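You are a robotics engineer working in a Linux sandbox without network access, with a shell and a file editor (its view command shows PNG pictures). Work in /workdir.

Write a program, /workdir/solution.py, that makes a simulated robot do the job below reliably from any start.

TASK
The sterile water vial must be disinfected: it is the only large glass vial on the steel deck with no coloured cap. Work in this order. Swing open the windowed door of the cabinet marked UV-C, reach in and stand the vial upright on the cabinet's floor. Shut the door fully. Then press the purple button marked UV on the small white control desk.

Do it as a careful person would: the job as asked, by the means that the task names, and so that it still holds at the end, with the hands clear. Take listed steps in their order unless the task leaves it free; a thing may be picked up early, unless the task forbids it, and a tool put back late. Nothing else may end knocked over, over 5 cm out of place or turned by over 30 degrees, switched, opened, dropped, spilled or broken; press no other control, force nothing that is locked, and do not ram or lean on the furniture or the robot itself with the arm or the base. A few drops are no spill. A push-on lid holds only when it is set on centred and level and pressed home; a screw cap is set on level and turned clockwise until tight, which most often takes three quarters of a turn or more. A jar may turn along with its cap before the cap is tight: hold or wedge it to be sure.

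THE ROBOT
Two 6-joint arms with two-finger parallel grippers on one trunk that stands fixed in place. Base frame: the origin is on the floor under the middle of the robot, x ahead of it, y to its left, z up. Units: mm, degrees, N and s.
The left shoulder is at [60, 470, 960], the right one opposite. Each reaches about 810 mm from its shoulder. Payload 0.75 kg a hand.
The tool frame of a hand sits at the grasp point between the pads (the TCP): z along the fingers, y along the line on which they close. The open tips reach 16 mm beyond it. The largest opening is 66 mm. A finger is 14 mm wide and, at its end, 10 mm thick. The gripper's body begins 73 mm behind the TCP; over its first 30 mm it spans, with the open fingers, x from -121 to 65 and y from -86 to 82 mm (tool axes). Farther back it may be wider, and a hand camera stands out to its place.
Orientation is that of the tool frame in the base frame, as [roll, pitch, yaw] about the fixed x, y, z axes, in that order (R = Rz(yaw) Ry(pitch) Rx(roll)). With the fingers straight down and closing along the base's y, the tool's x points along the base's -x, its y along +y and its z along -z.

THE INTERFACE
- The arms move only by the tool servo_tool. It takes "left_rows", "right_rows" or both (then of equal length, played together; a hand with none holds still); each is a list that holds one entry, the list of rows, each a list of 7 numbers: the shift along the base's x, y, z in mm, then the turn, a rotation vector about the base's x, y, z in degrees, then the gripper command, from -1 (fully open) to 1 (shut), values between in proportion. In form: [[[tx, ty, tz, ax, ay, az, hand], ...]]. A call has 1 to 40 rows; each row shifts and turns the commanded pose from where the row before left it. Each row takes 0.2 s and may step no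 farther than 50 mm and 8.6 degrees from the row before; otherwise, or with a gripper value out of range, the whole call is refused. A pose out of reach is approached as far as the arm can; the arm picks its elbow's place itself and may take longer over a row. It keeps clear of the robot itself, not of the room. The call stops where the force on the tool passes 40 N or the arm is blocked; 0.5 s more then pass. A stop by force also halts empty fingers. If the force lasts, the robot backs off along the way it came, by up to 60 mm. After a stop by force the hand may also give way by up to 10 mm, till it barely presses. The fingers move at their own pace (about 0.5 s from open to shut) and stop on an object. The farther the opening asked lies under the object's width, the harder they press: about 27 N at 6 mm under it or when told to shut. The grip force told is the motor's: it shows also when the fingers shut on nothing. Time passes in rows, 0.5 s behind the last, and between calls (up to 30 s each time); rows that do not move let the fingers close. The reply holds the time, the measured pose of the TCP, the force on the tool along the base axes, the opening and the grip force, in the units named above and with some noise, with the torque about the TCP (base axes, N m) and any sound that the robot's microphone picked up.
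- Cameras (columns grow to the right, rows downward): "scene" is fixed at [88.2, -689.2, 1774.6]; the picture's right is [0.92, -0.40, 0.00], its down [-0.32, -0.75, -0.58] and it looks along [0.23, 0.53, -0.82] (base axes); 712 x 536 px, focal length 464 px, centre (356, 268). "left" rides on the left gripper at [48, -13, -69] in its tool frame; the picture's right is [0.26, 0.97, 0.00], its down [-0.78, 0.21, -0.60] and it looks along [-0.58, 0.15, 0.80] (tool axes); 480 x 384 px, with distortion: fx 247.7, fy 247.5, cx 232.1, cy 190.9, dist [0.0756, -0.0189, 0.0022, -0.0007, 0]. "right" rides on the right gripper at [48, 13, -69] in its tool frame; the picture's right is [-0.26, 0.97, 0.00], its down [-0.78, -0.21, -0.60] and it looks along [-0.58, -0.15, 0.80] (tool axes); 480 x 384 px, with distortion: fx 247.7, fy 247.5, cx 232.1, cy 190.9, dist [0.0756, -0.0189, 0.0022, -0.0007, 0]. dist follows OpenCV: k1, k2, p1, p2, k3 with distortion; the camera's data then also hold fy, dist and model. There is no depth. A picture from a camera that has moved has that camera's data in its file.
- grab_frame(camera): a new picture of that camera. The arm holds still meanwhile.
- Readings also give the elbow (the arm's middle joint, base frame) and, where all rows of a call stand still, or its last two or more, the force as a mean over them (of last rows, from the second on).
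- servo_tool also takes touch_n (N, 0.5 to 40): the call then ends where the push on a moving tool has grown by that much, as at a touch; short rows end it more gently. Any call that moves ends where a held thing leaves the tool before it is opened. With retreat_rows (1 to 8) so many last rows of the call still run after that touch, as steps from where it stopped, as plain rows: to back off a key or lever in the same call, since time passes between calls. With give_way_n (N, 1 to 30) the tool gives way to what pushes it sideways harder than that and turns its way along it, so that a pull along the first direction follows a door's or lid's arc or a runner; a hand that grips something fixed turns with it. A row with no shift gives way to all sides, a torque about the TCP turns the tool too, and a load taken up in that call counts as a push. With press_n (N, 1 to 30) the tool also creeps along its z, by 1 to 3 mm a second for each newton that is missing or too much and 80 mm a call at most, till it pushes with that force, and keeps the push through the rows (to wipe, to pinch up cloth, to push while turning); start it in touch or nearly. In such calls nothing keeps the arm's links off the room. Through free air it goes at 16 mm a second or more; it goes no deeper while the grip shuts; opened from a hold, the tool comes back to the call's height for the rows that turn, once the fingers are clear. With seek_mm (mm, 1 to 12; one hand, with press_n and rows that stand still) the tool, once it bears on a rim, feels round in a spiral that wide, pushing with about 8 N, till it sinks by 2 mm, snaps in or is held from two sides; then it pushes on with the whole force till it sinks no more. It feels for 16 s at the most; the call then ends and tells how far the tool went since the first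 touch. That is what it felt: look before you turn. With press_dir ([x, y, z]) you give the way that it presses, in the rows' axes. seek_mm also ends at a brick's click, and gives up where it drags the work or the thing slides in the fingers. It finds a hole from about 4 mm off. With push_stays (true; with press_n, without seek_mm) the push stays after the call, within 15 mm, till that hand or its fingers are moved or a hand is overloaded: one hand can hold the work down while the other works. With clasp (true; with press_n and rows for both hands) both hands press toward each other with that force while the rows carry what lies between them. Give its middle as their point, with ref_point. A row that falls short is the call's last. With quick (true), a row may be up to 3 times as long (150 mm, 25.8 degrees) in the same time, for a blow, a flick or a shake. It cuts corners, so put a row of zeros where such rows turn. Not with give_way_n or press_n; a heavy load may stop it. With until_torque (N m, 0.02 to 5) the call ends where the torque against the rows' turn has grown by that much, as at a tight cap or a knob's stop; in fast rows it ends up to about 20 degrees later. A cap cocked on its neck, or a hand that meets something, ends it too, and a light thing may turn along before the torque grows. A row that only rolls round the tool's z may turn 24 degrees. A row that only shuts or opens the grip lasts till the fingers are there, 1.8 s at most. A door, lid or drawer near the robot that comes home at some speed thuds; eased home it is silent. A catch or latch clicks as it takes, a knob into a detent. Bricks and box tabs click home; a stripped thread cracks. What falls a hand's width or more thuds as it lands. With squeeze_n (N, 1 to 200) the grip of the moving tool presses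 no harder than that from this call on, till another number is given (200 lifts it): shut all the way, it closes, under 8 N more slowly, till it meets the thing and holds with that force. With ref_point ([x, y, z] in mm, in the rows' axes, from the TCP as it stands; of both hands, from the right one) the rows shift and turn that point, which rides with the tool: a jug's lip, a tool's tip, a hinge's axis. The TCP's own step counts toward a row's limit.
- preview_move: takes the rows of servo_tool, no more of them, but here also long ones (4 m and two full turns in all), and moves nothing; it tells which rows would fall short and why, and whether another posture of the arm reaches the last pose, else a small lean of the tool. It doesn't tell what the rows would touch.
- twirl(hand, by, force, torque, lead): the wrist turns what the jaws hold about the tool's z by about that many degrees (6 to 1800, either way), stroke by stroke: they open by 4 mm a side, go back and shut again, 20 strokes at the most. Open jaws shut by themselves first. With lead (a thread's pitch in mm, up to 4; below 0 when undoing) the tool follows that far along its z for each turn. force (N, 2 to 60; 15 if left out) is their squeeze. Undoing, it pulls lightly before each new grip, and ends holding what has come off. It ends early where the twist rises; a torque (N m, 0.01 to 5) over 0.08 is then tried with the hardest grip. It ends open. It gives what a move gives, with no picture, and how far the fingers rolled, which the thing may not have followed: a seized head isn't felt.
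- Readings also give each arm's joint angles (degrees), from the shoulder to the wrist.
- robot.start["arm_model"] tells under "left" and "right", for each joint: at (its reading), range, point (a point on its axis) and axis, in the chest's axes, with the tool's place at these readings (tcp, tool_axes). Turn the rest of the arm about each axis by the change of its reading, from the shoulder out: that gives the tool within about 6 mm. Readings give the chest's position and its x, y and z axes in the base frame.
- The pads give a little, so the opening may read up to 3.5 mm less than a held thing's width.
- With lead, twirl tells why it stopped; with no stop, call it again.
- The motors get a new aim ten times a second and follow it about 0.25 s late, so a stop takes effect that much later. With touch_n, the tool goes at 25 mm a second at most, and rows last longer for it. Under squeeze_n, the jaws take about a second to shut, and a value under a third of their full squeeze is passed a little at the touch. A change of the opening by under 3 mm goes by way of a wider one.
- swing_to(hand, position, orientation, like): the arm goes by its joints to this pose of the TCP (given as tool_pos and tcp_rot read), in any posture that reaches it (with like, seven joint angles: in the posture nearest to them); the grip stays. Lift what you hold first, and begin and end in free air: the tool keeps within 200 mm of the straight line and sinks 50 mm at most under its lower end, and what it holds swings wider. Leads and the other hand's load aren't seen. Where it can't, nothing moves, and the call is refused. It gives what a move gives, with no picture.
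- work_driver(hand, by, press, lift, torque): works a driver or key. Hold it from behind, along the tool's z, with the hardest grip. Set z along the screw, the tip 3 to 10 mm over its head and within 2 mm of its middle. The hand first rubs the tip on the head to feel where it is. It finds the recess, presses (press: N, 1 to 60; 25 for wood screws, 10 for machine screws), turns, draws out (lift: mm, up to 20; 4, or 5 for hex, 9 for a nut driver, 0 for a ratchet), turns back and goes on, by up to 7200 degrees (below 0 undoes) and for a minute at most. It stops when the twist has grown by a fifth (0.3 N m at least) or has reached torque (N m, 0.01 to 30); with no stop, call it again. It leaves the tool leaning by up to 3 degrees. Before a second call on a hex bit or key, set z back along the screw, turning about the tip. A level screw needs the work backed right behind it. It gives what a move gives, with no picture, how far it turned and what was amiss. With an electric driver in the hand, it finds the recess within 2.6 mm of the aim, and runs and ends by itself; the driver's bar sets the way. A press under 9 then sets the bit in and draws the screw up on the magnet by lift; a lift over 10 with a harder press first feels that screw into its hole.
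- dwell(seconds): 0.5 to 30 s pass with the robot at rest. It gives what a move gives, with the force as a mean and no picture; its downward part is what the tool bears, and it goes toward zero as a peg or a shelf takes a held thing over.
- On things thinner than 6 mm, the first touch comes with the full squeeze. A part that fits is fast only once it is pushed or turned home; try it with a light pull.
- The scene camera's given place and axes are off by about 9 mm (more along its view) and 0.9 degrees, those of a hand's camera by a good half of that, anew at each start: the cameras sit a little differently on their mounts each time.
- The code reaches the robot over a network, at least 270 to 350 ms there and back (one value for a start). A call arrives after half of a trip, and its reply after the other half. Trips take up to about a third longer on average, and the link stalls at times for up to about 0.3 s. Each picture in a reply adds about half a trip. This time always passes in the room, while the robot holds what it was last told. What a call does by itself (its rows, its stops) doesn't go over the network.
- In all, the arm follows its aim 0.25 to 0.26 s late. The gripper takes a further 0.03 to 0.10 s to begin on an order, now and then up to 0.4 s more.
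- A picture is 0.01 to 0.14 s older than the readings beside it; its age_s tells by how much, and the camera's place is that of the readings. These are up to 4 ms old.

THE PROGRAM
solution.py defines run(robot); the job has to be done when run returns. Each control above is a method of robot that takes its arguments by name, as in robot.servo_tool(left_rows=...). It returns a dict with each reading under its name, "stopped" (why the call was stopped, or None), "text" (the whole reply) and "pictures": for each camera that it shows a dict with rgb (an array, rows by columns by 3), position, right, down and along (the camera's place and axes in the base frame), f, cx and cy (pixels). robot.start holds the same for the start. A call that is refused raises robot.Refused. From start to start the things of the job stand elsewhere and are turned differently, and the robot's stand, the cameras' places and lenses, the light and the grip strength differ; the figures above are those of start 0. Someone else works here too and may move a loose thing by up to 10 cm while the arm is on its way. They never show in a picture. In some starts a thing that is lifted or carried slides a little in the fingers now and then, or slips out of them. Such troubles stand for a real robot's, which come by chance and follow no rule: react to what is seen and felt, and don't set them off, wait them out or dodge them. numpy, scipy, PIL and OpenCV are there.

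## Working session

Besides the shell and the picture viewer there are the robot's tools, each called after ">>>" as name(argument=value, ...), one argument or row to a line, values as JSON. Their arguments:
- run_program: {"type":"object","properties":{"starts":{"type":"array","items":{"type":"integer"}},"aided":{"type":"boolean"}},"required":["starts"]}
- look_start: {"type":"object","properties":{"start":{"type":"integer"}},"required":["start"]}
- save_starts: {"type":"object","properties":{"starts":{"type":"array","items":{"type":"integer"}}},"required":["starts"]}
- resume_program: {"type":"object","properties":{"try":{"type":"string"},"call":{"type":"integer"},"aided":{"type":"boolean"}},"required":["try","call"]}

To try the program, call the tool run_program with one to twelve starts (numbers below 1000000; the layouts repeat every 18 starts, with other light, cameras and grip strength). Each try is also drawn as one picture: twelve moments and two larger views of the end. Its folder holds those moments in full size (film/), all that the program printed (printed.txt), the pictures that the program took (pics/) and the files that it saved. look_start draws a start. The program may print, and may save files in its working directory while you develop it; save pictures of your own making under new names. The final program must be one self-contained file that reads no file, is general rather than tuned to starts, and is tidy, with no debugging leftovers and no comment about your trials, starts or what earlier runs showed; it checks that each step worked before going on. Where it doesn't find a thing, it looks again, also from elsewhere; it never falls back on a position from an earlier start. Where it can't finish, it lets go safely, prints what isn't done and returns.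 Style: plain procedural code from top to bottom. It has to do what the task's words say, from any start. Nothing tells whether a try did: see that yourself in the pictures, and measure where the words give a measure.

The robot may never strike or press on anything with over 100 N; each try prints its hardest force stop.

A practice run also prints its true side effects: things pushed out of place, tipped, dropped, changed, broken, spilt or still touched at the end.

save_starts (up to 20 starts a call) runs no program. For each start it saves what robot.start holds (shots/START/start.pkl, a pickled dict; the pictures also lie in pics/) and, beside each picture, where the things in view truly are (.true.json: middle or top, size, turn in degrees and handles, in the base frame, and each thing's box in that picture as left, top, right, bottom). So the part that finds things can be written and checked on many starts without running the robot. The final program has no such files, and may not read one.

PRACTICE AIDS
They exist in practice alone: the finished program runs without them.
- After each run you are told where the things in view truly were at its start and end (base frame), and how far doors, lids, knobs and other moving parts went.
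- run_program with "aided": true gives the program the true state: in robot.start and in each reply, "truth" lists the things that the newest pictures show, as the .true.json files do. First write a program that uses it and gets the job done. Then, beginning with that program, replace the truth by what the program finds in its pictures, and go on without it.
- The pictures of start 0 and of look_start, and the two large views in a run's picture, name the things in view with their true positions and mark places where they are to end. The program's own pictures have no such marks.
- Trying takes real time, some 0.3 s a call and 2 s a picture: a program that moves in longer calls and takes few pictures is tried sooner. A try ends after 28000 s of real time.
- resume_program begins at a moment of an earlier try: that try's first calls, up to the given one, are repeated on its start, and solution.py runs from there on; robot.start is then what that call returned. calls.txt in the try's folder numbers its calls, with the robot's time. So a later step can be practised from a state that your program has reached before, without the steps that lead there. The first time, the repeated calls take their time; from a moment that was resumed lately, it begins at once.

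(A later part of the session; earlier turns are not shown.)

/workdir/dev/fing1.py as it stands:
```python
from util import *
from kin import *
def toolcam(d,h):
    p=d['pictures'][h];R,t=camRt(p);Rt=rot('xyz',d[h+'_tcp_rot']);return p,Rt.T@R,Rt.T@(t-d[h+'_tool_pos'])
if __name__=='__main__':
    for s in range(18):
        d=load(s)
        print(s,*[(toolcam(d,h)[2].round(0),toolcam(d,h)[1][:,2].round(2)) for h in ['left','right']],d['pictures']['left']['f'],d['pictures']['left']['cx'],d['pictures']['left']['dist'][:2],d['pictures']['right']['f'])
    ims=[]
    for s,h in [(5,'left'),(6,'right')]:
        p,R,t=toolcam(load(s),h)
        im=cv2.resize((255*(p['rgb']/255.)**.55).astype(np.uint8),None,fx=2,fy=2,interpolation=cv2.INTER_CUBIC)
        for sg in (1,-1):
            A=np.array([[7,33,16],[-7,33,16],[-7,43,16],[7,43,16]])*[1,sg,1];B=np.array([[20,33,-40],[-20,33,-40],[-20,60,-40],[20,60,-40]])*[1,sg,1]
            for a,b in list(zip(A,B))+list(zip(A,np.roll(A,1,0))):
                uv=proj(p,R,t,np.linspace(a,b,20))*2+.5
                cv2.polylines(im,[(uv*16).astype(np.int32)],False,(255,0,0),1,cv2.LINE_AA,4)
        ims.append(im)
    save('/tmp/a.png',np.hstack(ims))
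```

```bash
cd /workdir; ls; ls dev runs; cat dev/kin.py; cat dev/base0.py; cat dev/mk0.sh
```

```text
dev
pics
runs
shots
solution.py
start0
dev:
ba.py
base0.py
cal.pkl
cal2.pkl
cams.pkl
fing1.py
fing2.py
fing3.py
fr.py
fr2.py
geo1.py
geo2.py
jo.py
kin.py
kin0.py
loc1.py
loc2.py
mk0.sh
mont.py
rd.py
t1.py
t2.py
t3.py
util.py
vis0.py
vis1.py

runs:
002_start6
003_start6
005_start12
005_start2
005_start4
005_start6
006_start9
import numpy as np
from scipy.spatial.transform import Rotation as Rot
SIDE={'left':1,'right':-1}
LIM=np.array([[-175,175],[-104,70],[2,178],[-175,175],[-105,126],[-175,175]])
def rot(ax,deg): return Rot.from_euler(ax,deg,degrees=True).as_matrix()
def orient(yaw,pitch,roll=0):
    return rot('ZYZ',[yaw,90+pitch,roll])
def fk(hand,q):
    s=-SIDE[hand];sh=np.array([60,470*SIDE[hand],960.])
    Ru=rot('ZY',[s*q[0],q[1]]);el=sh+Ru@[59.55,0,300]
    Rf=Ru@rot('y',q[2]);w=el+Rf[:,2]*300
    R=Rf@rot('ZYZ',[s*q[3],q[4],s*q[5]])
    return w+200*R[:,2],R,el,w
def ik(hand,p,R,br=1):
    s=-SIDE[hand];sh=np.array([60,470*SIDE[hand],960.])
    w=p-200*R[:,2]-sh;d=np.linalg.norm(w);U=np.hypot(59.55,300)
    if d>U+300: return None
    a=np.degrees(np.arctan2(w[1],w[0]));el=np.degrees(np.arctan2(np.hypot(w[0],w[1]),w[2]))
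    A=np.degrees(np.arccos((U*U+d*d-300**2)/(2*U*d)));C=np.degrees(np.arccos((300**2+d*d-U*U)/(600*d)))
    q1=el-A-np.degrees(np.arctan2(59.55,300));q2=el+C-q1
    e=Rot.from_matrix(rot('ZY',[a,q1+q2]).T@R).as_euler('ZYZ',degrees=True)
    if br<0: e=np.array([e[0]+180,-e[1],e[2]+180]);e=(e+180)%360-180
    return np.array([s*a,q1,q2,s*e[0],e[1],s*e[2]])
if __name__=='__main__':
    np.set_printoptions(precision=0,suppress=True)
    print(fk('left',[71.4,25.8,105.7,-85.3,62.4,126.1])[0], ik('left',np.array([376.9,82.6,933.2]),rot('xyz',[178.2,68.8,178.0])), np.abs(orient(0,20)-rot('xyz',[180,70,180])).max())
    for H in [(494,-135),(494,-285),(544,-235),(544,-135)]:
        print(H)
        for th in range(0,91,15):
            p=np.array([*H,0])+rot('z',th)@[-32,265,940]
            R=orient(th+22,10);q=ik('right',p,R,-1)
            print('  ',th,p,q, None if q is None else np.linalg.norm(fk('right',q)[3]-[60,-470,960]).round())
import pickle
np.set_printoptions(precision=1,suppress=True,linewidth=160)
class S: pass
st=S(); st.log=[]
def pose(h): return np.array(st.r[h+'_tool_pos']),rot('xyz',st.r[h+'_tcp_rot'])
def keep(tag,h,r):
    st.r=r; st.log.append((tag,h,r))
    p,R=pose(h);a,A=st.aim[h]
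    print(f"{r['clock']:6.1f} {tag:10s} {h[0]} p",p,'err',p-a,np.degrees(Rot.from_matrix(R@A.T).as_rotvec()),'F',np.array(r[h+'_force']),'w',r[h+'_grip_width'],r[h+'_finger_force'],'q',np.round(np.delete(r[h+'_joint angles'],2)),r['stopped'] or '',[l for l in r['text'].split('\n') if 'sound' in l or 'hear' in l] or '')
def swing(h,p,R,br,tag='swing'):
    q=ik(h,np.array(p,float),R,br)
    r=st.robot.swing_to(hand=h,position=[float(x) for x in p],orientation=list(Rot.from_matrix(R).as_euler('xyz',degrees=True)),like=list(np.insert(q,2,0)))
    st.aim[h]=(np.array(p,float),R);keep(tag,h,r)
def glide(h,poses,w=None,step=15,turn=4,hold=0,tag='glide',**kw):
    if w is not None: st.grip[h]=1-2*w/66
    rows=[];p0,R0=st.aim[h]
    for p,R in poses:
        p=np.array(p,float);rv=np.degrees(Rot.from_matrix(R@R0.T).as_rotvec())
        n=int(max(1,np.ceil(np.linalg.norm(p-p0)/step),np.ceil(np.linalg.norm(rv)/turn)))
        rows+=[[*((p-p0)/n),*(rv/n),st.grip[h]]]*n;p0,R0=p,R
    rows+=[[0]*6+[st.grip[h]]]*hold
    st.aim[h]=(p0,R0)
    for i in range(0,len(rows),40):
        r=st.robot.servo_tool(**{h+'_rows':[[[float(x) for x in row] for row in rows[i:i+40]]]},**kw);keep(tag,h,r)
        if r['stopped']: st.aim[h]=pose(h);return False
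    return True
def shot(c,tag=''):
    r=st.robot.grab_frame(camera=c);r['state']=st.r;st.log.append(('pic '+tag,c,r));return r
def begin(robot):
    st.robot=robot;st.r=robot.start;st.aim={h:pose(h) for h in SIDE};st.grip={h:-1 for h in SIDE};st.log.append(('start','',robot.start))
def tr(n,r=None): return [t for t in (r or st.r)['truth'] if t['name']==n][0]
def run(robot):
    begin(robot)
    try: main()
    finally: pickle.dump(st.log,open('log.pkl','wb'))
#!/bin/bash
cd /workdir; (sed '/^if __name__/,$d' dev/kin.py; cat dev/base0.py dev/$1) > solution.py
```

```bash
cd /workdir/dev; cat util.py; cat vis0.py; cat vis1.py; cat mont.py
```

```text
import pickle, json, numpy as np, cv2
from scipy.spatial.transform import Rotation as Rot
from scipy.optimize import least_squares
def load(s): return pickle.load(open(f'/workdir/shots/{s}/start.pkl','rb'))
def truth(s): return {t['name']:t for t in json.load(open(f'/workdir/shots/{s}/pics/000_scene.true.json'))['things']}
def origin(s):
    p=truth(s)['ultraviolet cabinet door']['pivot']; return np.array([p[0],p[1],0.])
def camRt(p):
    R=np.array([p['right'],p['down'],p['along']],float).T
    u,_,v=np.linalg.svd(R); return u@v,np.array(p['position'],float)
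def proj(p,R,t,X):
    c=(np.asarray(X,float)-t)@R
    z=np.maximum(c[...,2],1e-3)
    x=c[...,0]/z;y=c[...,1]/z
    if 'dist' in p:
        k1,k2,p1,p2,k3=p['dist'];r2=np.minimum(x*x+y*y,2.5)
        g=1+k1*r2+k2*r2*r2+k3*r2**3
        x,y=x*g+2*p1*x*y+p2*(r2+2*x*x),y*g+p1*(r2+2*y*y)+2*p2*x*y
    return np.stack([p['f']*x+p['cx'],p.get('fy',p['f'])*y+p['cy']],-1)
def undist(p,uv):
    K=np.array([[p['f'],0,p['cx']],[0,p.get('fy',p['f']),p['cy']],[0,0,1]])
    n=cv2.undistortPointsIter(np.asarray(uv,float).reshape(-1,1,2),K,np.array(p.get('dist',np.zeros(5)),float),None,None,(3,30,1e-9)).reshape(-1,2)
    return np.c_[n,np.ones(len(n))]
def ortho(p,R,t,o,ex,ey,w,h,res):
    a,b=np.meshgrid(np.arange(0,w,1/res),np.arange(0,h,1/res))
    X=np.asarray(o,float)+a[...,None]*np.asarray(ex,float)+b[...,None]*np.asarray(ey,float)
    uv=proj(p,R,t,X).astype(np.float32)
    return cv2.remap(p['rgb'],uv[...,0],uv[...,1],cv2.INTER_CUBIC)
def save(n,im): cv2.imwrite(n,im[...,::-1])
def grid(im,x0,dx,y0,dy,res,step=20,lab=40):
    im=np.ascontiguousarray(im);ov=im.copy();H,W=im.shape[:2]
    for v in range(-2000,2000,step):
        u=int(round((v-x0)*dx*res))
        if 0<=u<W:
            cv2.line(ov,(u,0),(u,H),(255,255,0),1)
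            if v%lab==0: cv2.putText(im,str(v),(u+1,10),0,.35,(255,60,60),1);cv2.putText(ov,str(v),(u+1,10),0,.35,(255,60,60),1)
        u=int(round((v-y0)*dy*res))
        if 0<=u<H:
            cv2.line(ov,(0,u),(W,u),(255,255,0),1)
            if v%lab==0: cv2.putText(im,str(v),(1,u-1),0,.35,(255,60,60),1);cv2.putText(ov,str(v),(1,u-1),0,.35,(255,60,60),1)
    return cv2.addWeighted(im,.8,ov,.2,0)
from util import *
from kin import *
GREY=np.array([1,1,1])/3
def sample(img,uv):
    uv=uv.astype(np.float32);sh=uv.shape[:-1];uv=uv.reshape(-1,sh[-1],2)
    return cv2.remap(img,uv[...,0],uv[...,1],cv2.INTER_LINEAR,borderMode=cv2.BORDER_REPLICATE).reshape(*sh,*img.shape[2:])
def prep(p): return cv2.GaussianBlur(p['rgb'].astype(np.float32),(0,0),0.8)
def outline(p,R,t,P,T):
    uv=proj(p,R,t,P);d=proj(p,R,t,P+.5*T)-uv;d/=np.linalg.norm(d,axis=-1,keepdims=True)+1e-9
    return uv,np.stack([-d[...,1],d[...,0]],-1)
def search(img,uv,n,W,reach):
    s=np.arange(-reach-1,reach+1.01,.5);tg=np.stack([n[:,1],-n[:,0]],-1)
    pr=sum(sample(img,uv[:,None]+s[None,:,None]*n[:,None]+k*tg[:,None]) for k in(-1.5,0,1.5))/3
    v=(pr*W[:,None]).sum(2);g=v[:,4:]-v[:,:-4];s=s[2:-2]
    lum=pr.mean(2)[:,2:-2]+15
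    peak=np.zeros_like(g,bool);peak[:,1:-1]=(g[:,1:-1]>=g[:,2:])&(g[:,1:-1]>g[:,:-2])
    sc=np.where(peak,np.minimum(g/lum,.5),0)*np.exp(-.5*(s/reach)**2)
    k=np.clip(sc.argmax(1),1,len(s)-2);i=np.arange(len(k))
    a,b,c=g[i,k-1],g[i,k],g[i,k+1]
    return s[k]+.25*np.clip((a-c)/np.minimum(a-2*b+c,-1e-6),-1,1),sc[i,k]
def coarse(img,uv,n,W,ok,span):
    im=cv2.GaussianBlur(img,(0,0),1.5);lum=im.mean(2,keepdims=True)+15
    gx=cv2.Sobel(im,-1,1,0,scale=.5)/lum;gy=cv2.Sobel(im,-1,0,1,scale=.5)/lum
    d=np.arange(-span,span+1,2.);D=np.stack(np.meshgrid(d,d),-1).reshape(-1,2)
    q=uv[ok][None]+D[:,None]
    r=((sample(gx,q)*n[ok,0,None]+sample(gy,q)*n[ok,1,None])*W[ok]).sum(2)
    sc=np.clip(r,-.1,.3).mean(1);return D[sc.argmax()],sc.max()
def inside(p,uv,m=3):
    H,W=p['rgb'].shape[:2];return (uv[:,0]>m)&(uv[:,0]<W-1-m)&(uv[:,1]>m)&(uv[:,1]<H-1-m)
def fit(p,shape,W,sig,x=None,span=0,reaches=(8,5,3,2),valid=None,thr=.04):
    img=prep(p);x=np.zeros(len(sig)) if x is None else x.copy();sig=np.array(sig,float)
    for reach in ((0,) if span else ())+tuple(reaches):
        uv,n=shape(x);ok=inside(p,uv)
        if valid is not None: ok&=valid(x,uv)
        if reach==0:
            D,_=coarse(img,uv,n,W,ok,span);tgt=uv+D;good=ok;scale=4
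        else:
            s,st=search(img,uv,n,W,reach);tgt=uv+s[:,None]*n;good=ok&(st>thr);scale=reach/4
        for it in range(3):
            f=lambda x:((shape(x)[0]-tgt)*n).sum(1)[good]
            r=f(x);J=np.array([f(x+e*.01) - r for e in np.diag(sig)]).T/.01
            w=1/(1+(r/(scale*(2 if it==0 else 1)))**2)/(1.5**2) if reach else np.ones(len(r))/9
            H=J.T@(J*w[:,None])+np.eye(len(x))
            x=x-sig*np.linalg.solve(H,J.T@(w*r)+x/sig)
    r=((shape(x)[0]-tgt)*n).sum(1)
    return x,dict(tgt=tgt,n=n,ok=ok,good=good,inl=good&(abs(r)<1),r=r,cov=np.linalg.inv(H)*np.outer(sig,sig),uv=shape(x)[0])
def seg(a,b,n,lo=.05,hi=.95):
    a=np.array(a,float);b=np.array(b,float)
    return a+np.linspace(lo,hi,n)[:,None]*(b-a),np.tile((b-a)/np.linalg.norm(b-a),(n,1))
def draw(p,info,sc=2):
    im=cv2.resize((255*(p['rgb']/255.)**.7).astype(np.uint8),None,fx=sc,fy=sc,interpolation=cv2.INTER_CUBIC)
    for u,o,i in zip(info['uv'],info['ok'],info['inl']):
        if abs(u).max()<2000: cv2.circle(im,tuple(((u*sc+(sc-1)/2)*16).astype(int)),20,(0,255,0) if i else (255,0,0) if o else (0,0,255),-1,cv2.LINE_AA,4)
    return im
def rv(v): return Rot.from_rotvec(np.radians(v)).as_matrix()
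from vis0 import *
from fing1 import toolcam
np.set_printoptions(precision=1,suppress=True,linewidth=170)
def lens(p,c):
    z=np.maximum(c[...,2],1e-3);x=c[...,0]/z;y=c[...,1]/z
    if 'dist' in p:
        k1,k2,p1,p2,k3=p['dist'];r2=np.minimum(x*x+y*y,2.5);g=1+k1*r2+k2*r2*r2+k3*r2**3
        x,y=x*g+2*p1*x*y+p2*(r2+2*x*x),y*g+p1*(r2+2*y*y)+2*p2*x*y
    return np.stack([p['f']*x+p['cx'],p.get('fy',p['f'])*y+p['cy']],-1)
def outl(p,R,t,P,T):
    c=(P-t[...,None,:])@R;uv=lens(p,c);d=lens(p,c+.5*(T@R))-uv;d/=np.linalg.norm(d,axis=-1,keepdims=True)+1e-9
    return uv,np.stack([-d[...,1],d[...,0]],-1)
def best(p,shape,W,cands,ok,blur=2.,sig=None):
    im=cv2.GaussianBlur(p['rgb'].astype(np.float32),(0,0),blur);lum=im.mean(2,keepdims=True)+15
    gx=cv2.Sobel(im,-1,1,0,scale=blur/3)/lum;gy=cv2.Sobel(im,-1,0,1,scale=blur/3)/lum
    out=[]
    for X in np.array_split(cands,1+len(cands)//500):
        uv,n=shape(X);uv=uv[:,ok];n=n[:,ok]
        r=((sample(gx,uv)*n[...,:1]+sample(gy,uv)*n[...,1:])*W[ok]).sum(2)
        H,Wd=im.shape[:2];r*=(uv[...,0]>0)&(uv[...,0]<Wd)&(uv[...,1]>0)&(uv[...,1]<H)
        out.append(np.clip(r,-.05,.25).mean(1))
    return np.concatenate(out)
def mesh(*a): return np.stack(np.meshgrid(*a,indexing='ij'),-1).reshape(-1,len(a)).astype(float)
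def finger_model(w,m=(10.467,-0.893,0.209,0.413,0.312,0.072,-0.359)):
    tx,dy,nx,ny,fx,fy,tx2=m;P=[];T=[]
    for sg in(1,-1):
        a=np.array([tx,w/2+dy,16]);b=np.array([-tx2,w/2+dy,16])
        for k,(u,v,n) in enumerate([(a+30*np.array([nx,ny,-1]),a,14),(a,b,7),(b,b+40*np.array([-fx,fy,-1]),14)]):
            p,t=seg(u*[1,sg,1],v*[1,sg,1],n,*((.2,.8) if k==1 else (.05,.95)));P.append(p);T.append(t*sg)
    return np.vstack(P),np.vstack(T)
def mount(p,R,t,w=66,m=None):
    P,T=finger_model(w) if m is None else finger_model(w,m);W=np.tile(GREY,(len(P),1))
    sh=lambda x:outl(p,rv(x[...,:3])@R,t+x[...,3:],P,T)
    g=np.arange(-9,9.1,1.);C=mesh([0],[0],[0],g,g,np.arange(-10,10.1,2));C[:,3:]=C[:,3:]@R.T
    x=C[best(p,sh,W,C,np.ones(len(P),bool)).argmax()]
    x,info=fit(p,sh,W,[.35]*3+[3]*3,x=x,reaches=(6,4,3,2))
    return rv(x[:3])@R,t+x[3:],x,info
def hidden(tc,X,w,m=2.5):
    # tc camera in tool, X points in tool
    d=X-tc;L=np.linalg.norm(d,axis=1,keepdims=True);s=np.arange(20,130,3.)
    q=tc+(d/L)[:,None]*s[None,:,None];b=16-q[...,2];y=abs(q[...,1])-w/2;bulge=np.clip(b-35,0,15)
    return ((b>-m)&(y>-m)&(y<2+.4*b+bulge+m)&(q[...,0]>-1-.24*b-m)&(q[...,0]<9+.24*b+bulge*.5+m)&(s<L)).any(1)
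VIO=np.array([0,-1,1.]);AMB=np.array([1,0,-1.]);GRN=np.array([-1,1,0.]);BLU=np.array([-1,0,1.])
G0=dict(sx=15.7,sy0=44.3,sy1=244.4,sz0=1123.6,sz1=1198.8,szb=1169,wx=-2,wy0=42,wy1=240,wz0=838,wz1=1026,hr=6.,hz0=875,hz1=985,br=9.7,bz=825.,dx0=-19,dx1=140,dxt=126,dy0=355,dy1=570,dz=818,bx=17,by=421.5,hx=-32,hy=265)
def cell_model(g,eye):
    parts=[]
    def add(name,PT,w): parts.append((name,PT[0],PT[1],np.tile(w,(len(PT[0]),1))))
    def line(name,a,b,n,w): add(name,seg(a,b,n),w)
    # walk clockwise as seen: the high side lies to the right
    x,y0,y1,z0,z1,zb=[g[k] for k in('sx','sy0','sy1','sz0','sz1','szb')]
    line('sign',(x,y1,z1),(x,y0,z1),16,VIO);line('sign',(x,y0,z1),(x,y0,zb),4,VIO);line('sign',(x,y0,zb),(x,y1,zb),16,VIO);line('sign',(x,y1,zb),(x,y1,z1),4,VIO)
    line('sign',(x,y0,zb),(x,y0,z0),6,GREY);line('sign',(x,y0,z0),(x,y1,z0),16,GREY);line('sign',(x,y1,z0),(x,y1,zb),6,GREY)
    x,y0,y1,z0,z1=[g[k] for k in('wx','wy0','wy1','wz0','wz1')];c=[(x,y1,z1),(x,y0,z1),(x,y0,z0),(x,y1,z0)]
    for i in range(4): line('window',c[i],c[(i+1)%4],14,AMB)
    h=np.array([g['hx'],g['hy'],0]);v=(h-eye)*[1,1,0];r=np.cross(v/np.linalg.norm(v),[0,0,1])*g['hr']
    line('handle',h+r+[0,0,g['hz1']],h+r+[0,0,g['hz0']],12,GREY);line('handle',h-r+[0,0,g['hz0']],h-r+[0,0,g['hz1']],12,GREY)
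    a=np.linspace(0,2*np.pi,10,endpoint=False);ring=np.c_[np.cos(a),-np.sin(a),0*a];tan=np.c_[-np.sin(a),-np.cos(a),0*a]
    for k,w in enumerate([VIO,BLU,GRN,GRN]):
        c=np.array([g['bx'],g['by']+40.8*k,g['bz']]);P=c+g['br']*ring;P[:,2]+=np.clip(-3*ring@((eye-c)/np.linalg.norm((eye-c)[:2])),-1.5,1.5)
        add('button',(P,tan),w)
    x0,x1,xt,y0,y1,z=[g[k] for k in('dx0','dx1','dxt','dy0','dy1','dz')]
    line('desk',(x1,y1,z),(x1,y0,z),12,GRN);line('desk',(xt,y0,z),(xt,y1,z),12,GRN)
    line('desk',(xt,y0,z),(x0,y0,z),10,GREY);line('desk',(x0,y1,z),(xt,y1,z),10,GREY)
    return np.concatenate([[q[0]]*len(q[1]) for q in parts]),*[np.vstack([q[i] for q in parts]) for i in(1,2,3)]
def locate(p,Rm,tm,tp,A,w,g=G0,x0=None,skip=()):
    # tp,A: tool as read, in the cell frame
    names,P,T,W=cell_model(g,tp+A@tm)
    def cam(x):
        B=rv(x[...,:3])@A;return B@Rm,tp+x[...,3:]+B@tm
    sh=lambda x:outl(p,*cam(x),P,T)
    def valid(x,uv):
        B=rv(x[:3])@A;e=cam(x)[1];v=~hidden(tm,(P-tp-x[3:])@B,w)&~np.isin(names,skip)
        v&=~((names=='sign')&(e[0]>-40));return v
    if x0 is None:
        R=A@Rm;a=np.arange(-12,12.1,1.);C=mesh(a,a,[-6,-3,0,3,6],[0],[0],[0]);C[:,:3]=C[:,:3]@R.T
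        z=np.zeros(6);ok=valid(z,None)&inside(p,sh(z)[0],-10);ok[::2]=False
        sc=best(p,sh,W,C,ok,4);st=[]
        for k in np.argsort(-sc):
            if all(np.linalg.norm(C[k]-c)>2.5 for c in st): st.append(C[k])
            if len(st)==8: break
    else: st=[x0]
    res=[fit(p,sh,W,[4]*3+[15]*3,x=c,reaches=(28,20,14,10,7,5,3,2) if x0 is None else (5,3,2),valid=valid) for c in st]
    x,info=max(res,key=lambda r:r[1]['inl'].sum());info['names']=names
    return x,info
def report(info): return ' '.join(f"{n}:{(info['inl']&(info['names']==n)).sum()}/{(info['ok']&(info['names']==n)).sum()}" for n in['sign','window','handle','button','desk'])
import sys
from PIL import Image, ImageDraw
# usage: mont.py out cols scale [flip] files...
out=sys.argv[1];cols=int(sys.argv[2]);sc=float(sys.argv[3]);fs=sys.argv[4:]
ims=[]
for f in fs:
    im=Image.open(f).convert('RGB')
    if 'left' in f or 'right' in f: im=im.rotate(180)
    im=im.resize((int(im.width*sc),int(im.height*sc)),Image.LANCZOS)
    ImageDraw.Draw(im).text((3,3),f.split('runs/')[-1],fill=(255,255,0))
    ims.append(im)
w=max(i.width for i in ims);h=max(i.height for i in ims)
M=Image.new('RGB',(w*cols,h*((len(ims)+cols-1)//cols)))
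for k,i in enumerate(ims): M.paste(i,((k%cols)*w,(k//cols)*h))
M.save(out)
```

```bash
cd /workdir/dev; cat t1.py t2.py; cat ba.py jo.py fing3.py; cat ../shots/0/pics/000_scene.true.json | head -c 5000
```

```text
def main():
    H=np.array(tr('ultraviolet cabinet door')['pivot'])
    def hp(th,back=0,z=940,rel=20):
        R=orient(th+rel,10);return H+rot('z',th)@[-32,265,z]-back*R[:,2],R
    swing('left',(330,330,1100),orient(0,75),1)
    swing('right',(310,-470,1080),orient(0,90),1)
    swing('right',(300,-200,1080),orient(40,40),-1)
    swing('right',*hp(0,170,960),-1)
    for k in range(2): glide('right',[st.aim['right']],tag='still')
    shot('right');shot('scene')
    glide('right',[hp(0,90)],hold=1);shot('right')
    glide('right',[hp(0,45)],w=44,hold=1);shot('right')
    glide('right',[hp(0,4)],step=8,hold=1);shot('right');shot('scene')
    glide('right',[hp(0,4)],w=0,hold=3);shot('right')
    for a in [3,6,15,30,45,60,75]:
        glide('right',[hp(t,4) for t in np.arange(max(0,a-15) if a>15 else {3:0,6:3,15:6}[a],a,3)+3],tag=f'door{a}')
    r=shot('scene');print(tr('ultraviolet cabinet door',r));shot('right')
    swing('left',H+(-200,330,1030),orient(-20,45),1);shot('left')
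    glide('left',[(H+(-150,230,950),orient(-20,45))],hold=1);shot('left')
    glide('left',[(H+(-80,190,930),orient(-15,40))],hold=1);shot('left');shot('scene')
    glide('left',[(H+(-200,330,1030),orient(-20,45))],hold=1)
    for a in [45,15,6,3,0,-1.5]:
        b={45:75,15:45,6:15,3:6,0:3,-1.5:0}[a]
        glide('right',[hp(t,4) for t in np.linspace(b,a,int((b-a)/3)+2)[1:]],tag=f'door{a}')
    glide('right',[st.aim['right']],w=44,hold=3)
    glide('right',[hp(0,90)],hold=1);shot('right')
def main():
    H=np.array(tr('ultraviolet cabinet door')['pivot'])
    def go(h,p,y,pt,roll=0,hold=1):
        glide(h,[(H+p,orient(y,pt,roll))],step=25,turn=6,hold=hold);shot(h)
    p,R=pose('left')
    glide('left',[(p*[0,1,0]+[300,0,1120],orient(0,90))],step=25,turn=6)
    p,R=pose('right')
    glide('right',[(p*[0,1,0]+[300,0,1100],orient(0,90))],step=25,turn=6)
    go('left',(-200,420,1080),0,80)
    go('left',(-200,330,1040),-20,50)
    go('left',(-170,260,980),-15,45)
    go('left',(-120,230,930),-10,40)
    go('left',(-200,330,1040),-20,50)
    go('left',(-120,400,980),0,60)
    go('left',(-20,420,930),0,85)
    go('left',(-120,400,980),0,60)
    glide('left',[((330,420,1100),orient(0,85))],step=25,turn=6)
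    swing('right',(310,-400,1100),orient(15,90),1);shot('right')
    swing('right',(330,-200,1100),orient(45,0),-1)
    go('right',(-200,150,1050),25,35)
    go('right',(-200,190,1020),20,40)
    go('right',(-170,210,980),20,30)
    go('right',(-120,235,955),20,20)
    go('right',(-90,245,945),20,15)
    go('right',(-120,235,955),20,20)
    go('right',(-170,210,980),20,30)
    go('right',(-240,100,980),45,25)
from vis1 import *
from scipy.sparse import lil_matrix
data=pickle.load(open('cal.pkl','rb'))
free=['sx','sy0','sy1','sz0','sz1','szb','wx','wy0','wy1','wz0','wz1','hr','br','bz','dx0','dx1','dxt','dy0','dy1','dz','hx','hy'];free.remove('dx0')
g=dict(G0);n=len(free);sg=np.array([{'hx':1,'hy':1,'dz':.5}.get(k,5) for k in free]);g0=np.array([G0[k] for k in free])
for rnd in range(3):
    for d in data:
        d['x'],d['info']=locate(d['p'],*d['M'],d['tp']-d['O'],d['A'],66,g=g,x0=d['x'] if d['info']['inl'].sum()>.6*d['info']['ok'].sum() else None)
    D=[d for d in data if d['info']['inl'].sum()>.5*d['info']['ok'].sum()]
    def f(z):
        gg=dict(g,**dict(zip(free,z[:n])));r=[(z[:n]-g0)/sg]
        for k,d in enumerate(D):
            x=z[n+6*k:n+6+6*k];B=rv(x[:3])@d['A'];t=d['tp']-d['O']+x[3:]+B@d['M'][1];i=d['info']
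            P=cell_model(gg,t)[1]
            r+=[((proj(d['p'],B@d['M'][0],t,P)-i['tgt'])*i['n']).sum(1)[i['good']]/.5,x/([5]*3+[20]*3)]
        return np.concatenate(r)
    z0=np.r_[[g[k] for k in free],np.concatenate([d['x'] for d in D])];Sp=lil_matrix((len(f(z0)),len(z0)));Sp[:,:n]=1;row=n
    for k,d in enumerate(D):
        m=d['info']['good'].sum()+6;Sp[row:row+m,n+6*k:n+6+6*k]=1;row+=m
    from scipy.optimize._numdiff import approx_derivative,group_columns
    z=z0;grp=group_columns(Sp)
    for it in range(5):
        r=f(z);J=approx_derivative(f,z,method='2-point',abs_step=1e-3,sparsity=(Sp.tocsr(),grp)).toarray();w=1/(1+r*r/2)
        z=z-np.linalg.solve(J.T@(J*w[:,None]),J.T@(w*r))
    g.update(zip(free,z[:n].round(1).tolist()))
    for k,d in enumerate(D): d['x']=z[n+6*k:n+6+6*k]
    print(len(D),len(data),np.median(abs(f(z)))*.5,g)
for d in data:
    d['x'],d['info']=locate(d['p'],*d['M'],d['tp']-d['O'],d['A'],66,g=g,x0=d['x'])
pickle.dump(data,open('cal2.pkl','wb'))
for d in data:
    if d['s'] in(6,2): print(d['s'],d['h'][0],d['tp'].round(),d['x'],np.sqrt(np.diag(d['info']['cov']))[3:],report(d['info']))
from vis1 import *
from fing3 import NOM
data=[d for d in pickle.load(open('cal2.pkl','rb')) if d['info']['inl'].sum()>.7*d['info']['ok'].sum()]
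for d in data:
    br=1 if d['q'][4]>0 else -1;d['qq']=ik(d['h'],d['tp'],d['A'],br)
print('q diff',np.abs([d['qq']-d['q'] for d in data]).max(0))
def grav(h,q):
    # gravity moments about each joint axis (arbitrary unit: kg*m)
    s=-SIDE[h];sh=np.array([60,470*SIDE[h],960.]);p,R,el,w=fk(h,q)
    Ru=rot('ZY',[s*q[0],q[1]]);Rf=Ru@rot('y',q[2]);R5=Rf@rot('z',s*q[3])
    ms=[(1.0,sh+.7*(el-sh),1),(.8,el+.5*(w-el),2),(.1,w+50*R[:,2],4),(.6,w+110*R[:,2]-12*R[:,0],5)]
    ax=[(sh,[0,0,s]),(sh,Ru[:,1]),(el,Ru[:,1]),(w,s*Rf[:,2]),(w,R5[:,1]),(w,s*R[:,2])]
    return np.array([sum(m*np.cross(c-o,[0,0,-9.81e-3])@a for m,c,k in ms if k>=j) for j,(o,a) in enumerate(ax)])
keys=sorted({(d['s'],d['h']) for d in data})
for d in data: d['tau']=grav(d['h'],d['qq']);d['L']=np.linalg.cholesky(np.linalg.inv(d['info']['cov']*.3+np.diag([.05]*3+[.3]*3)**2))
def resid(d,dq,mt,c):
    p,R,_,_=fk(d['h'],d['qq']+dq+c*d['tau'])
    # measured tool frame = true tool frame with a small mount error
    p=p+R@mt[3:];R=R@rv(mt[:3])
    return np.r_[np.degrees(Rot.from_matrix(R@d['A'].T).as_rotvec()),p-d['tp']]-d['x']
if __name__=='__main__':
  for comp in(0,1):
    def f(z):
        r=[z[:6]/2]
        for k,key in enumerate(keys):
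            e=z[6+12*k:18+12*k];r+=[e/([4]*6+[.4]*3+[1.5]*3)]
            r+=[d['L'].T@resid(d,e[:6],e[6:],z[:6]*comp) for d in data if (d['s'],d['h'])==key]
        return np.concatenate(r)
    z=np.zeros(6+12*len(keys))
    z=least_squares(f,z,method='lm').x
    print('comp',np.round(z[:6],2).tolist(),'chi',np.sqrt(np.mean(f(z)**2)))
    for k,key in enumerate(keys):
        e=z[6+12*k:18+12*k];R=np.array([resid(d,e[:6],e[6:],z[:6]*comp) for d in data if (d['s'],d['h'])==key])
        print(key,e[:6],e[6:],'rms',np.sqrt((R**2).mean(0)))
from vis1 import *
N=36
NOM={h:(rot('xyz',[-36.638,0,90-14.83*SIDE[h]]),np.array([47.75,-12.64*SIDE[h],-68.74])) for h in SIDE}
if __name__=='__main__':
  m=np.array((9.2,-.5,.221,.376,.233,.014,.76))
  for rnd in range(2):
    obs=[];ims=[]
    for s in range(N):
        d=load(s)
        for h in SIDE:
            p=d['pictures'][h];_,_,x,info=mount(p,*NOM[h],m=m)
            if info['inl'].sum()>44: obs.append((p,h,x,info))
            else: print(s,h,info['inl'].sum(),x)
    m0=m.copy()
    def f(z):
        P,T=finger_model(66,z[:7]);r=[(z[:7]-m0)/[5,5,.5,.5,.5,.05,5]]
        for k,(p,h,x,i) in enumerate(obs):
            e=z[7+6*k:13+6*k];R,t=NOM[h]
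            r+=[((proj(p,rv(e[:3])@R,t+e[3:],P)-i['tgt'])*i['n']).sum(1)[i['good']]/.7,e/([.35]*3+[3]*3)/2]
        return np.concatenate(r)
    from scipy.sparse import lil_matrix
    z0=np.r_[m,np.concatenate([o[2] for o in obs])];Sp=lil_matrix((len(f(z0)),len(z0)));Sp[:,:7]=1;row=7
    for k,o in enumerate(obs):
        n=o[3]['good'].sum()+6;Sp[row:row+n,7+6*k:13+6*k]=1;row+=n
    z=least_squares(f,z0,loss='soft_l1',jac_sparsity=Sp,x_scale='jac',max_nfev=60);m=z.x[:7];E=z.x[7:].reshape(-1,6)
    print(len(obs),[round(v,3) for v in m.tolist()],np.median(abs(z.fun)),E.mean(0),E.std(0),abs(E).max(0),np.mean([o[3]['inl'].sum() for o in obs]))
{"time_s": 0.0, "things": [{"name": "ultraviolet cabinet door", "centre": [500.0, -35.0, 930.0], "handles": [[462.0, 80.0, 930.0]], "moves": "turns", "axis": [0.0, 0.0, 1.0], "pivot": [494.0, -185.0, 0.0], "now": 0.0, "shut_open": [0.0, 120.0], "box": [363, 131, 442, 288]}, {"name": "sterile water vial", "centre": [446.0, 392.0, 833.0], "size": [49.0, 49.0, 107.0], "yaw": -94.0, "tilt": 0, "foot_top_z": [780.0, 887.0], "box": [309, 125, 326, 160]}, {"name": "ultraviolet start button", "centre": [511.0, 236.0, 822.0], "handles": [[511.0, 236.0, 827.0]], "moves": "slides", "axis": [0.0, 0.0, -1.0], "now": -0.0, "shut_open": [0.0, 4.0], "box": [354, 168, 361, 174]}, {"name": "carousel index button", "centre": [511.0, 277.0, 822.0], "handles": [[511.0, 277.0, 827.0]], "moves": "slides", "axis": [0.0, 0.0, -1.0], "now": -0.0, "shut_open": [0.0, 4.0], "box": [348, 159, 355, 165]}, {"name": "label print button", "centre": [511.0, 196.0, 822.0], "handles": [[511.0, 196.0, 827.0]], "moves": "slides", "axis": [0.0, 0.0, -1.0], "now": -0.0, "shut_open": [0.0, 4.0]}, {"name": "right mixer button", "centre": [511.0, 318.0, 822.0], "handles": [[511.0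, 318.0, 827.0]], "moves": "slides", "axis": [0.0, 0.0, -1.0], "now": -0.0, "shut_open": [0.0, 4.0], "box": [343, 151, 350, 157]}, {"name": "left mixer button", "centre": [511.0, 359.0, 822.0], "handles": [[511.0, 359.0, 827.0]], "moves": "slides", "axis": [0.0, 0.0, -1.0], "now": -0.0, "shut_open": [0.0, 4.0], "box": [338, 143, 344, 148]}, {"name": "mix time dial", "centre": [573.0, 260.0, 828.0], "handles": [[573.0, 260.0, 831.0]], "moves": "turns", "axis": [0.0, 0.0, -1.0], "pivot": [573.0, 260.0, 818.0], "now": -60.0, "shut_open": [-60.0, 60.0], "box": [367, 154, 372, 164]}, {"name": "cell power switch", "centre": [583.0, 350.0, 838.0], "handles": [[585.0, 350.0, 844.0]], "moves": "turns", "axis": [0.0, 1.0, 0.0], "pivot": [576.0, 350.0, 821.0], "now": 22.0, "shut_open": [-22.0, 22.0]}, {"name": "flip cap", "centre": [553.0, 482.0, 893.0], "size": [24.0, 24.0, 4.0], "yaw": -96.0, "tilt": 0, "foot_top_z": [891.0, 895.0], "box": [334, 97, 341, 103]}, {"name": "spray bottle trigger", "centre": [695.0, 260.0, 960.0], "handles": [[694.0, 267.0, 955.0]], "moves": "turns", "axis": [-0.98, -0.17, 0.0], "pivot": [695.0, 256.0, 983.0], "now": -0.0, "shut_open": [0.0, 20.0]}, {"name": "large meropenem vial", "centre": [553.0, 482.0, 837.0], "size": [49.0, 49.0, 107.0], "yaw": -96.0, "tilt": 0, "foot_top_z": [784.0, 891.0], "box": [330, 102, 346, 133]}, {"name": "spray bottle", "centre": [700.0, 230.0, 892.0], "size": [99.0, 52.0, 225.0], "yaw": -80.0, "tilt": 0, "foot_top_z": [780.0, 1005.0]}]}
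```

View /workdir/start0/pics/000_scene.png

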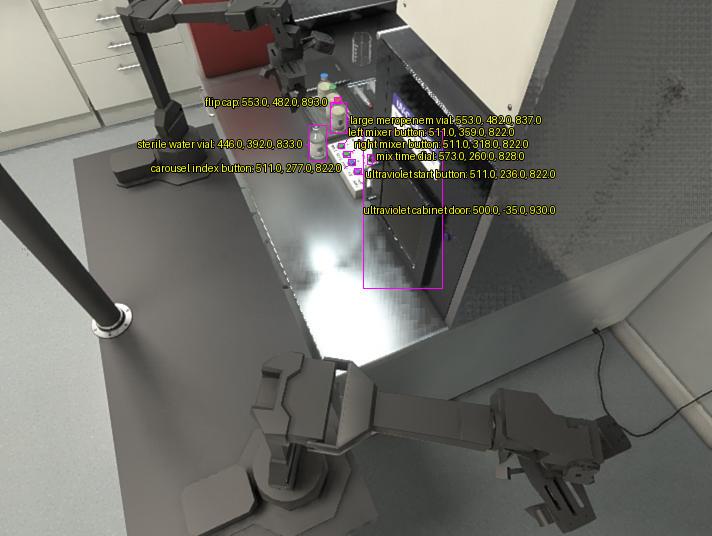

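View /workdir/start0/pics/000_left.png

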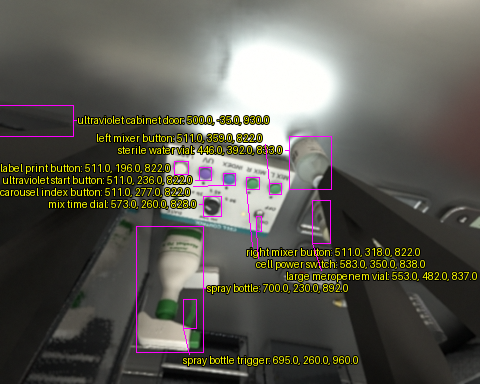

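```bash
cd /workdir; ls runs/005_start6/pics | head -40; python dev/mont.py /tmp/m.png 3 1.0 $(for s in 6 4 2 12; do ls runs/005_start$s/pics/*left.png | sed -n '2p;3p;7p'; done)
```

```text
000_left.json
000_left.png
000_right.json
000_right.png
000_scene.json
000_scene.png
004_left.json
004_left.png
007_left.json
007_left.png
009_left.json
009_left.png
011_left.json
011_left.png
014_left.json
014_left.png
016_left.json
016_left.png
018_left.json
018_left.png
021_left.json
021_left.png
025_right.json
025_right.png
029_right.json
029_right.png
031_right.json
031_right.png
033_right.json
033_right.png
036_right.json
036_right.png
038_right.json
038_right.png
040_right.json
040_right.png
043_right.json
043_right.png
045_right.json
045_right.png
```

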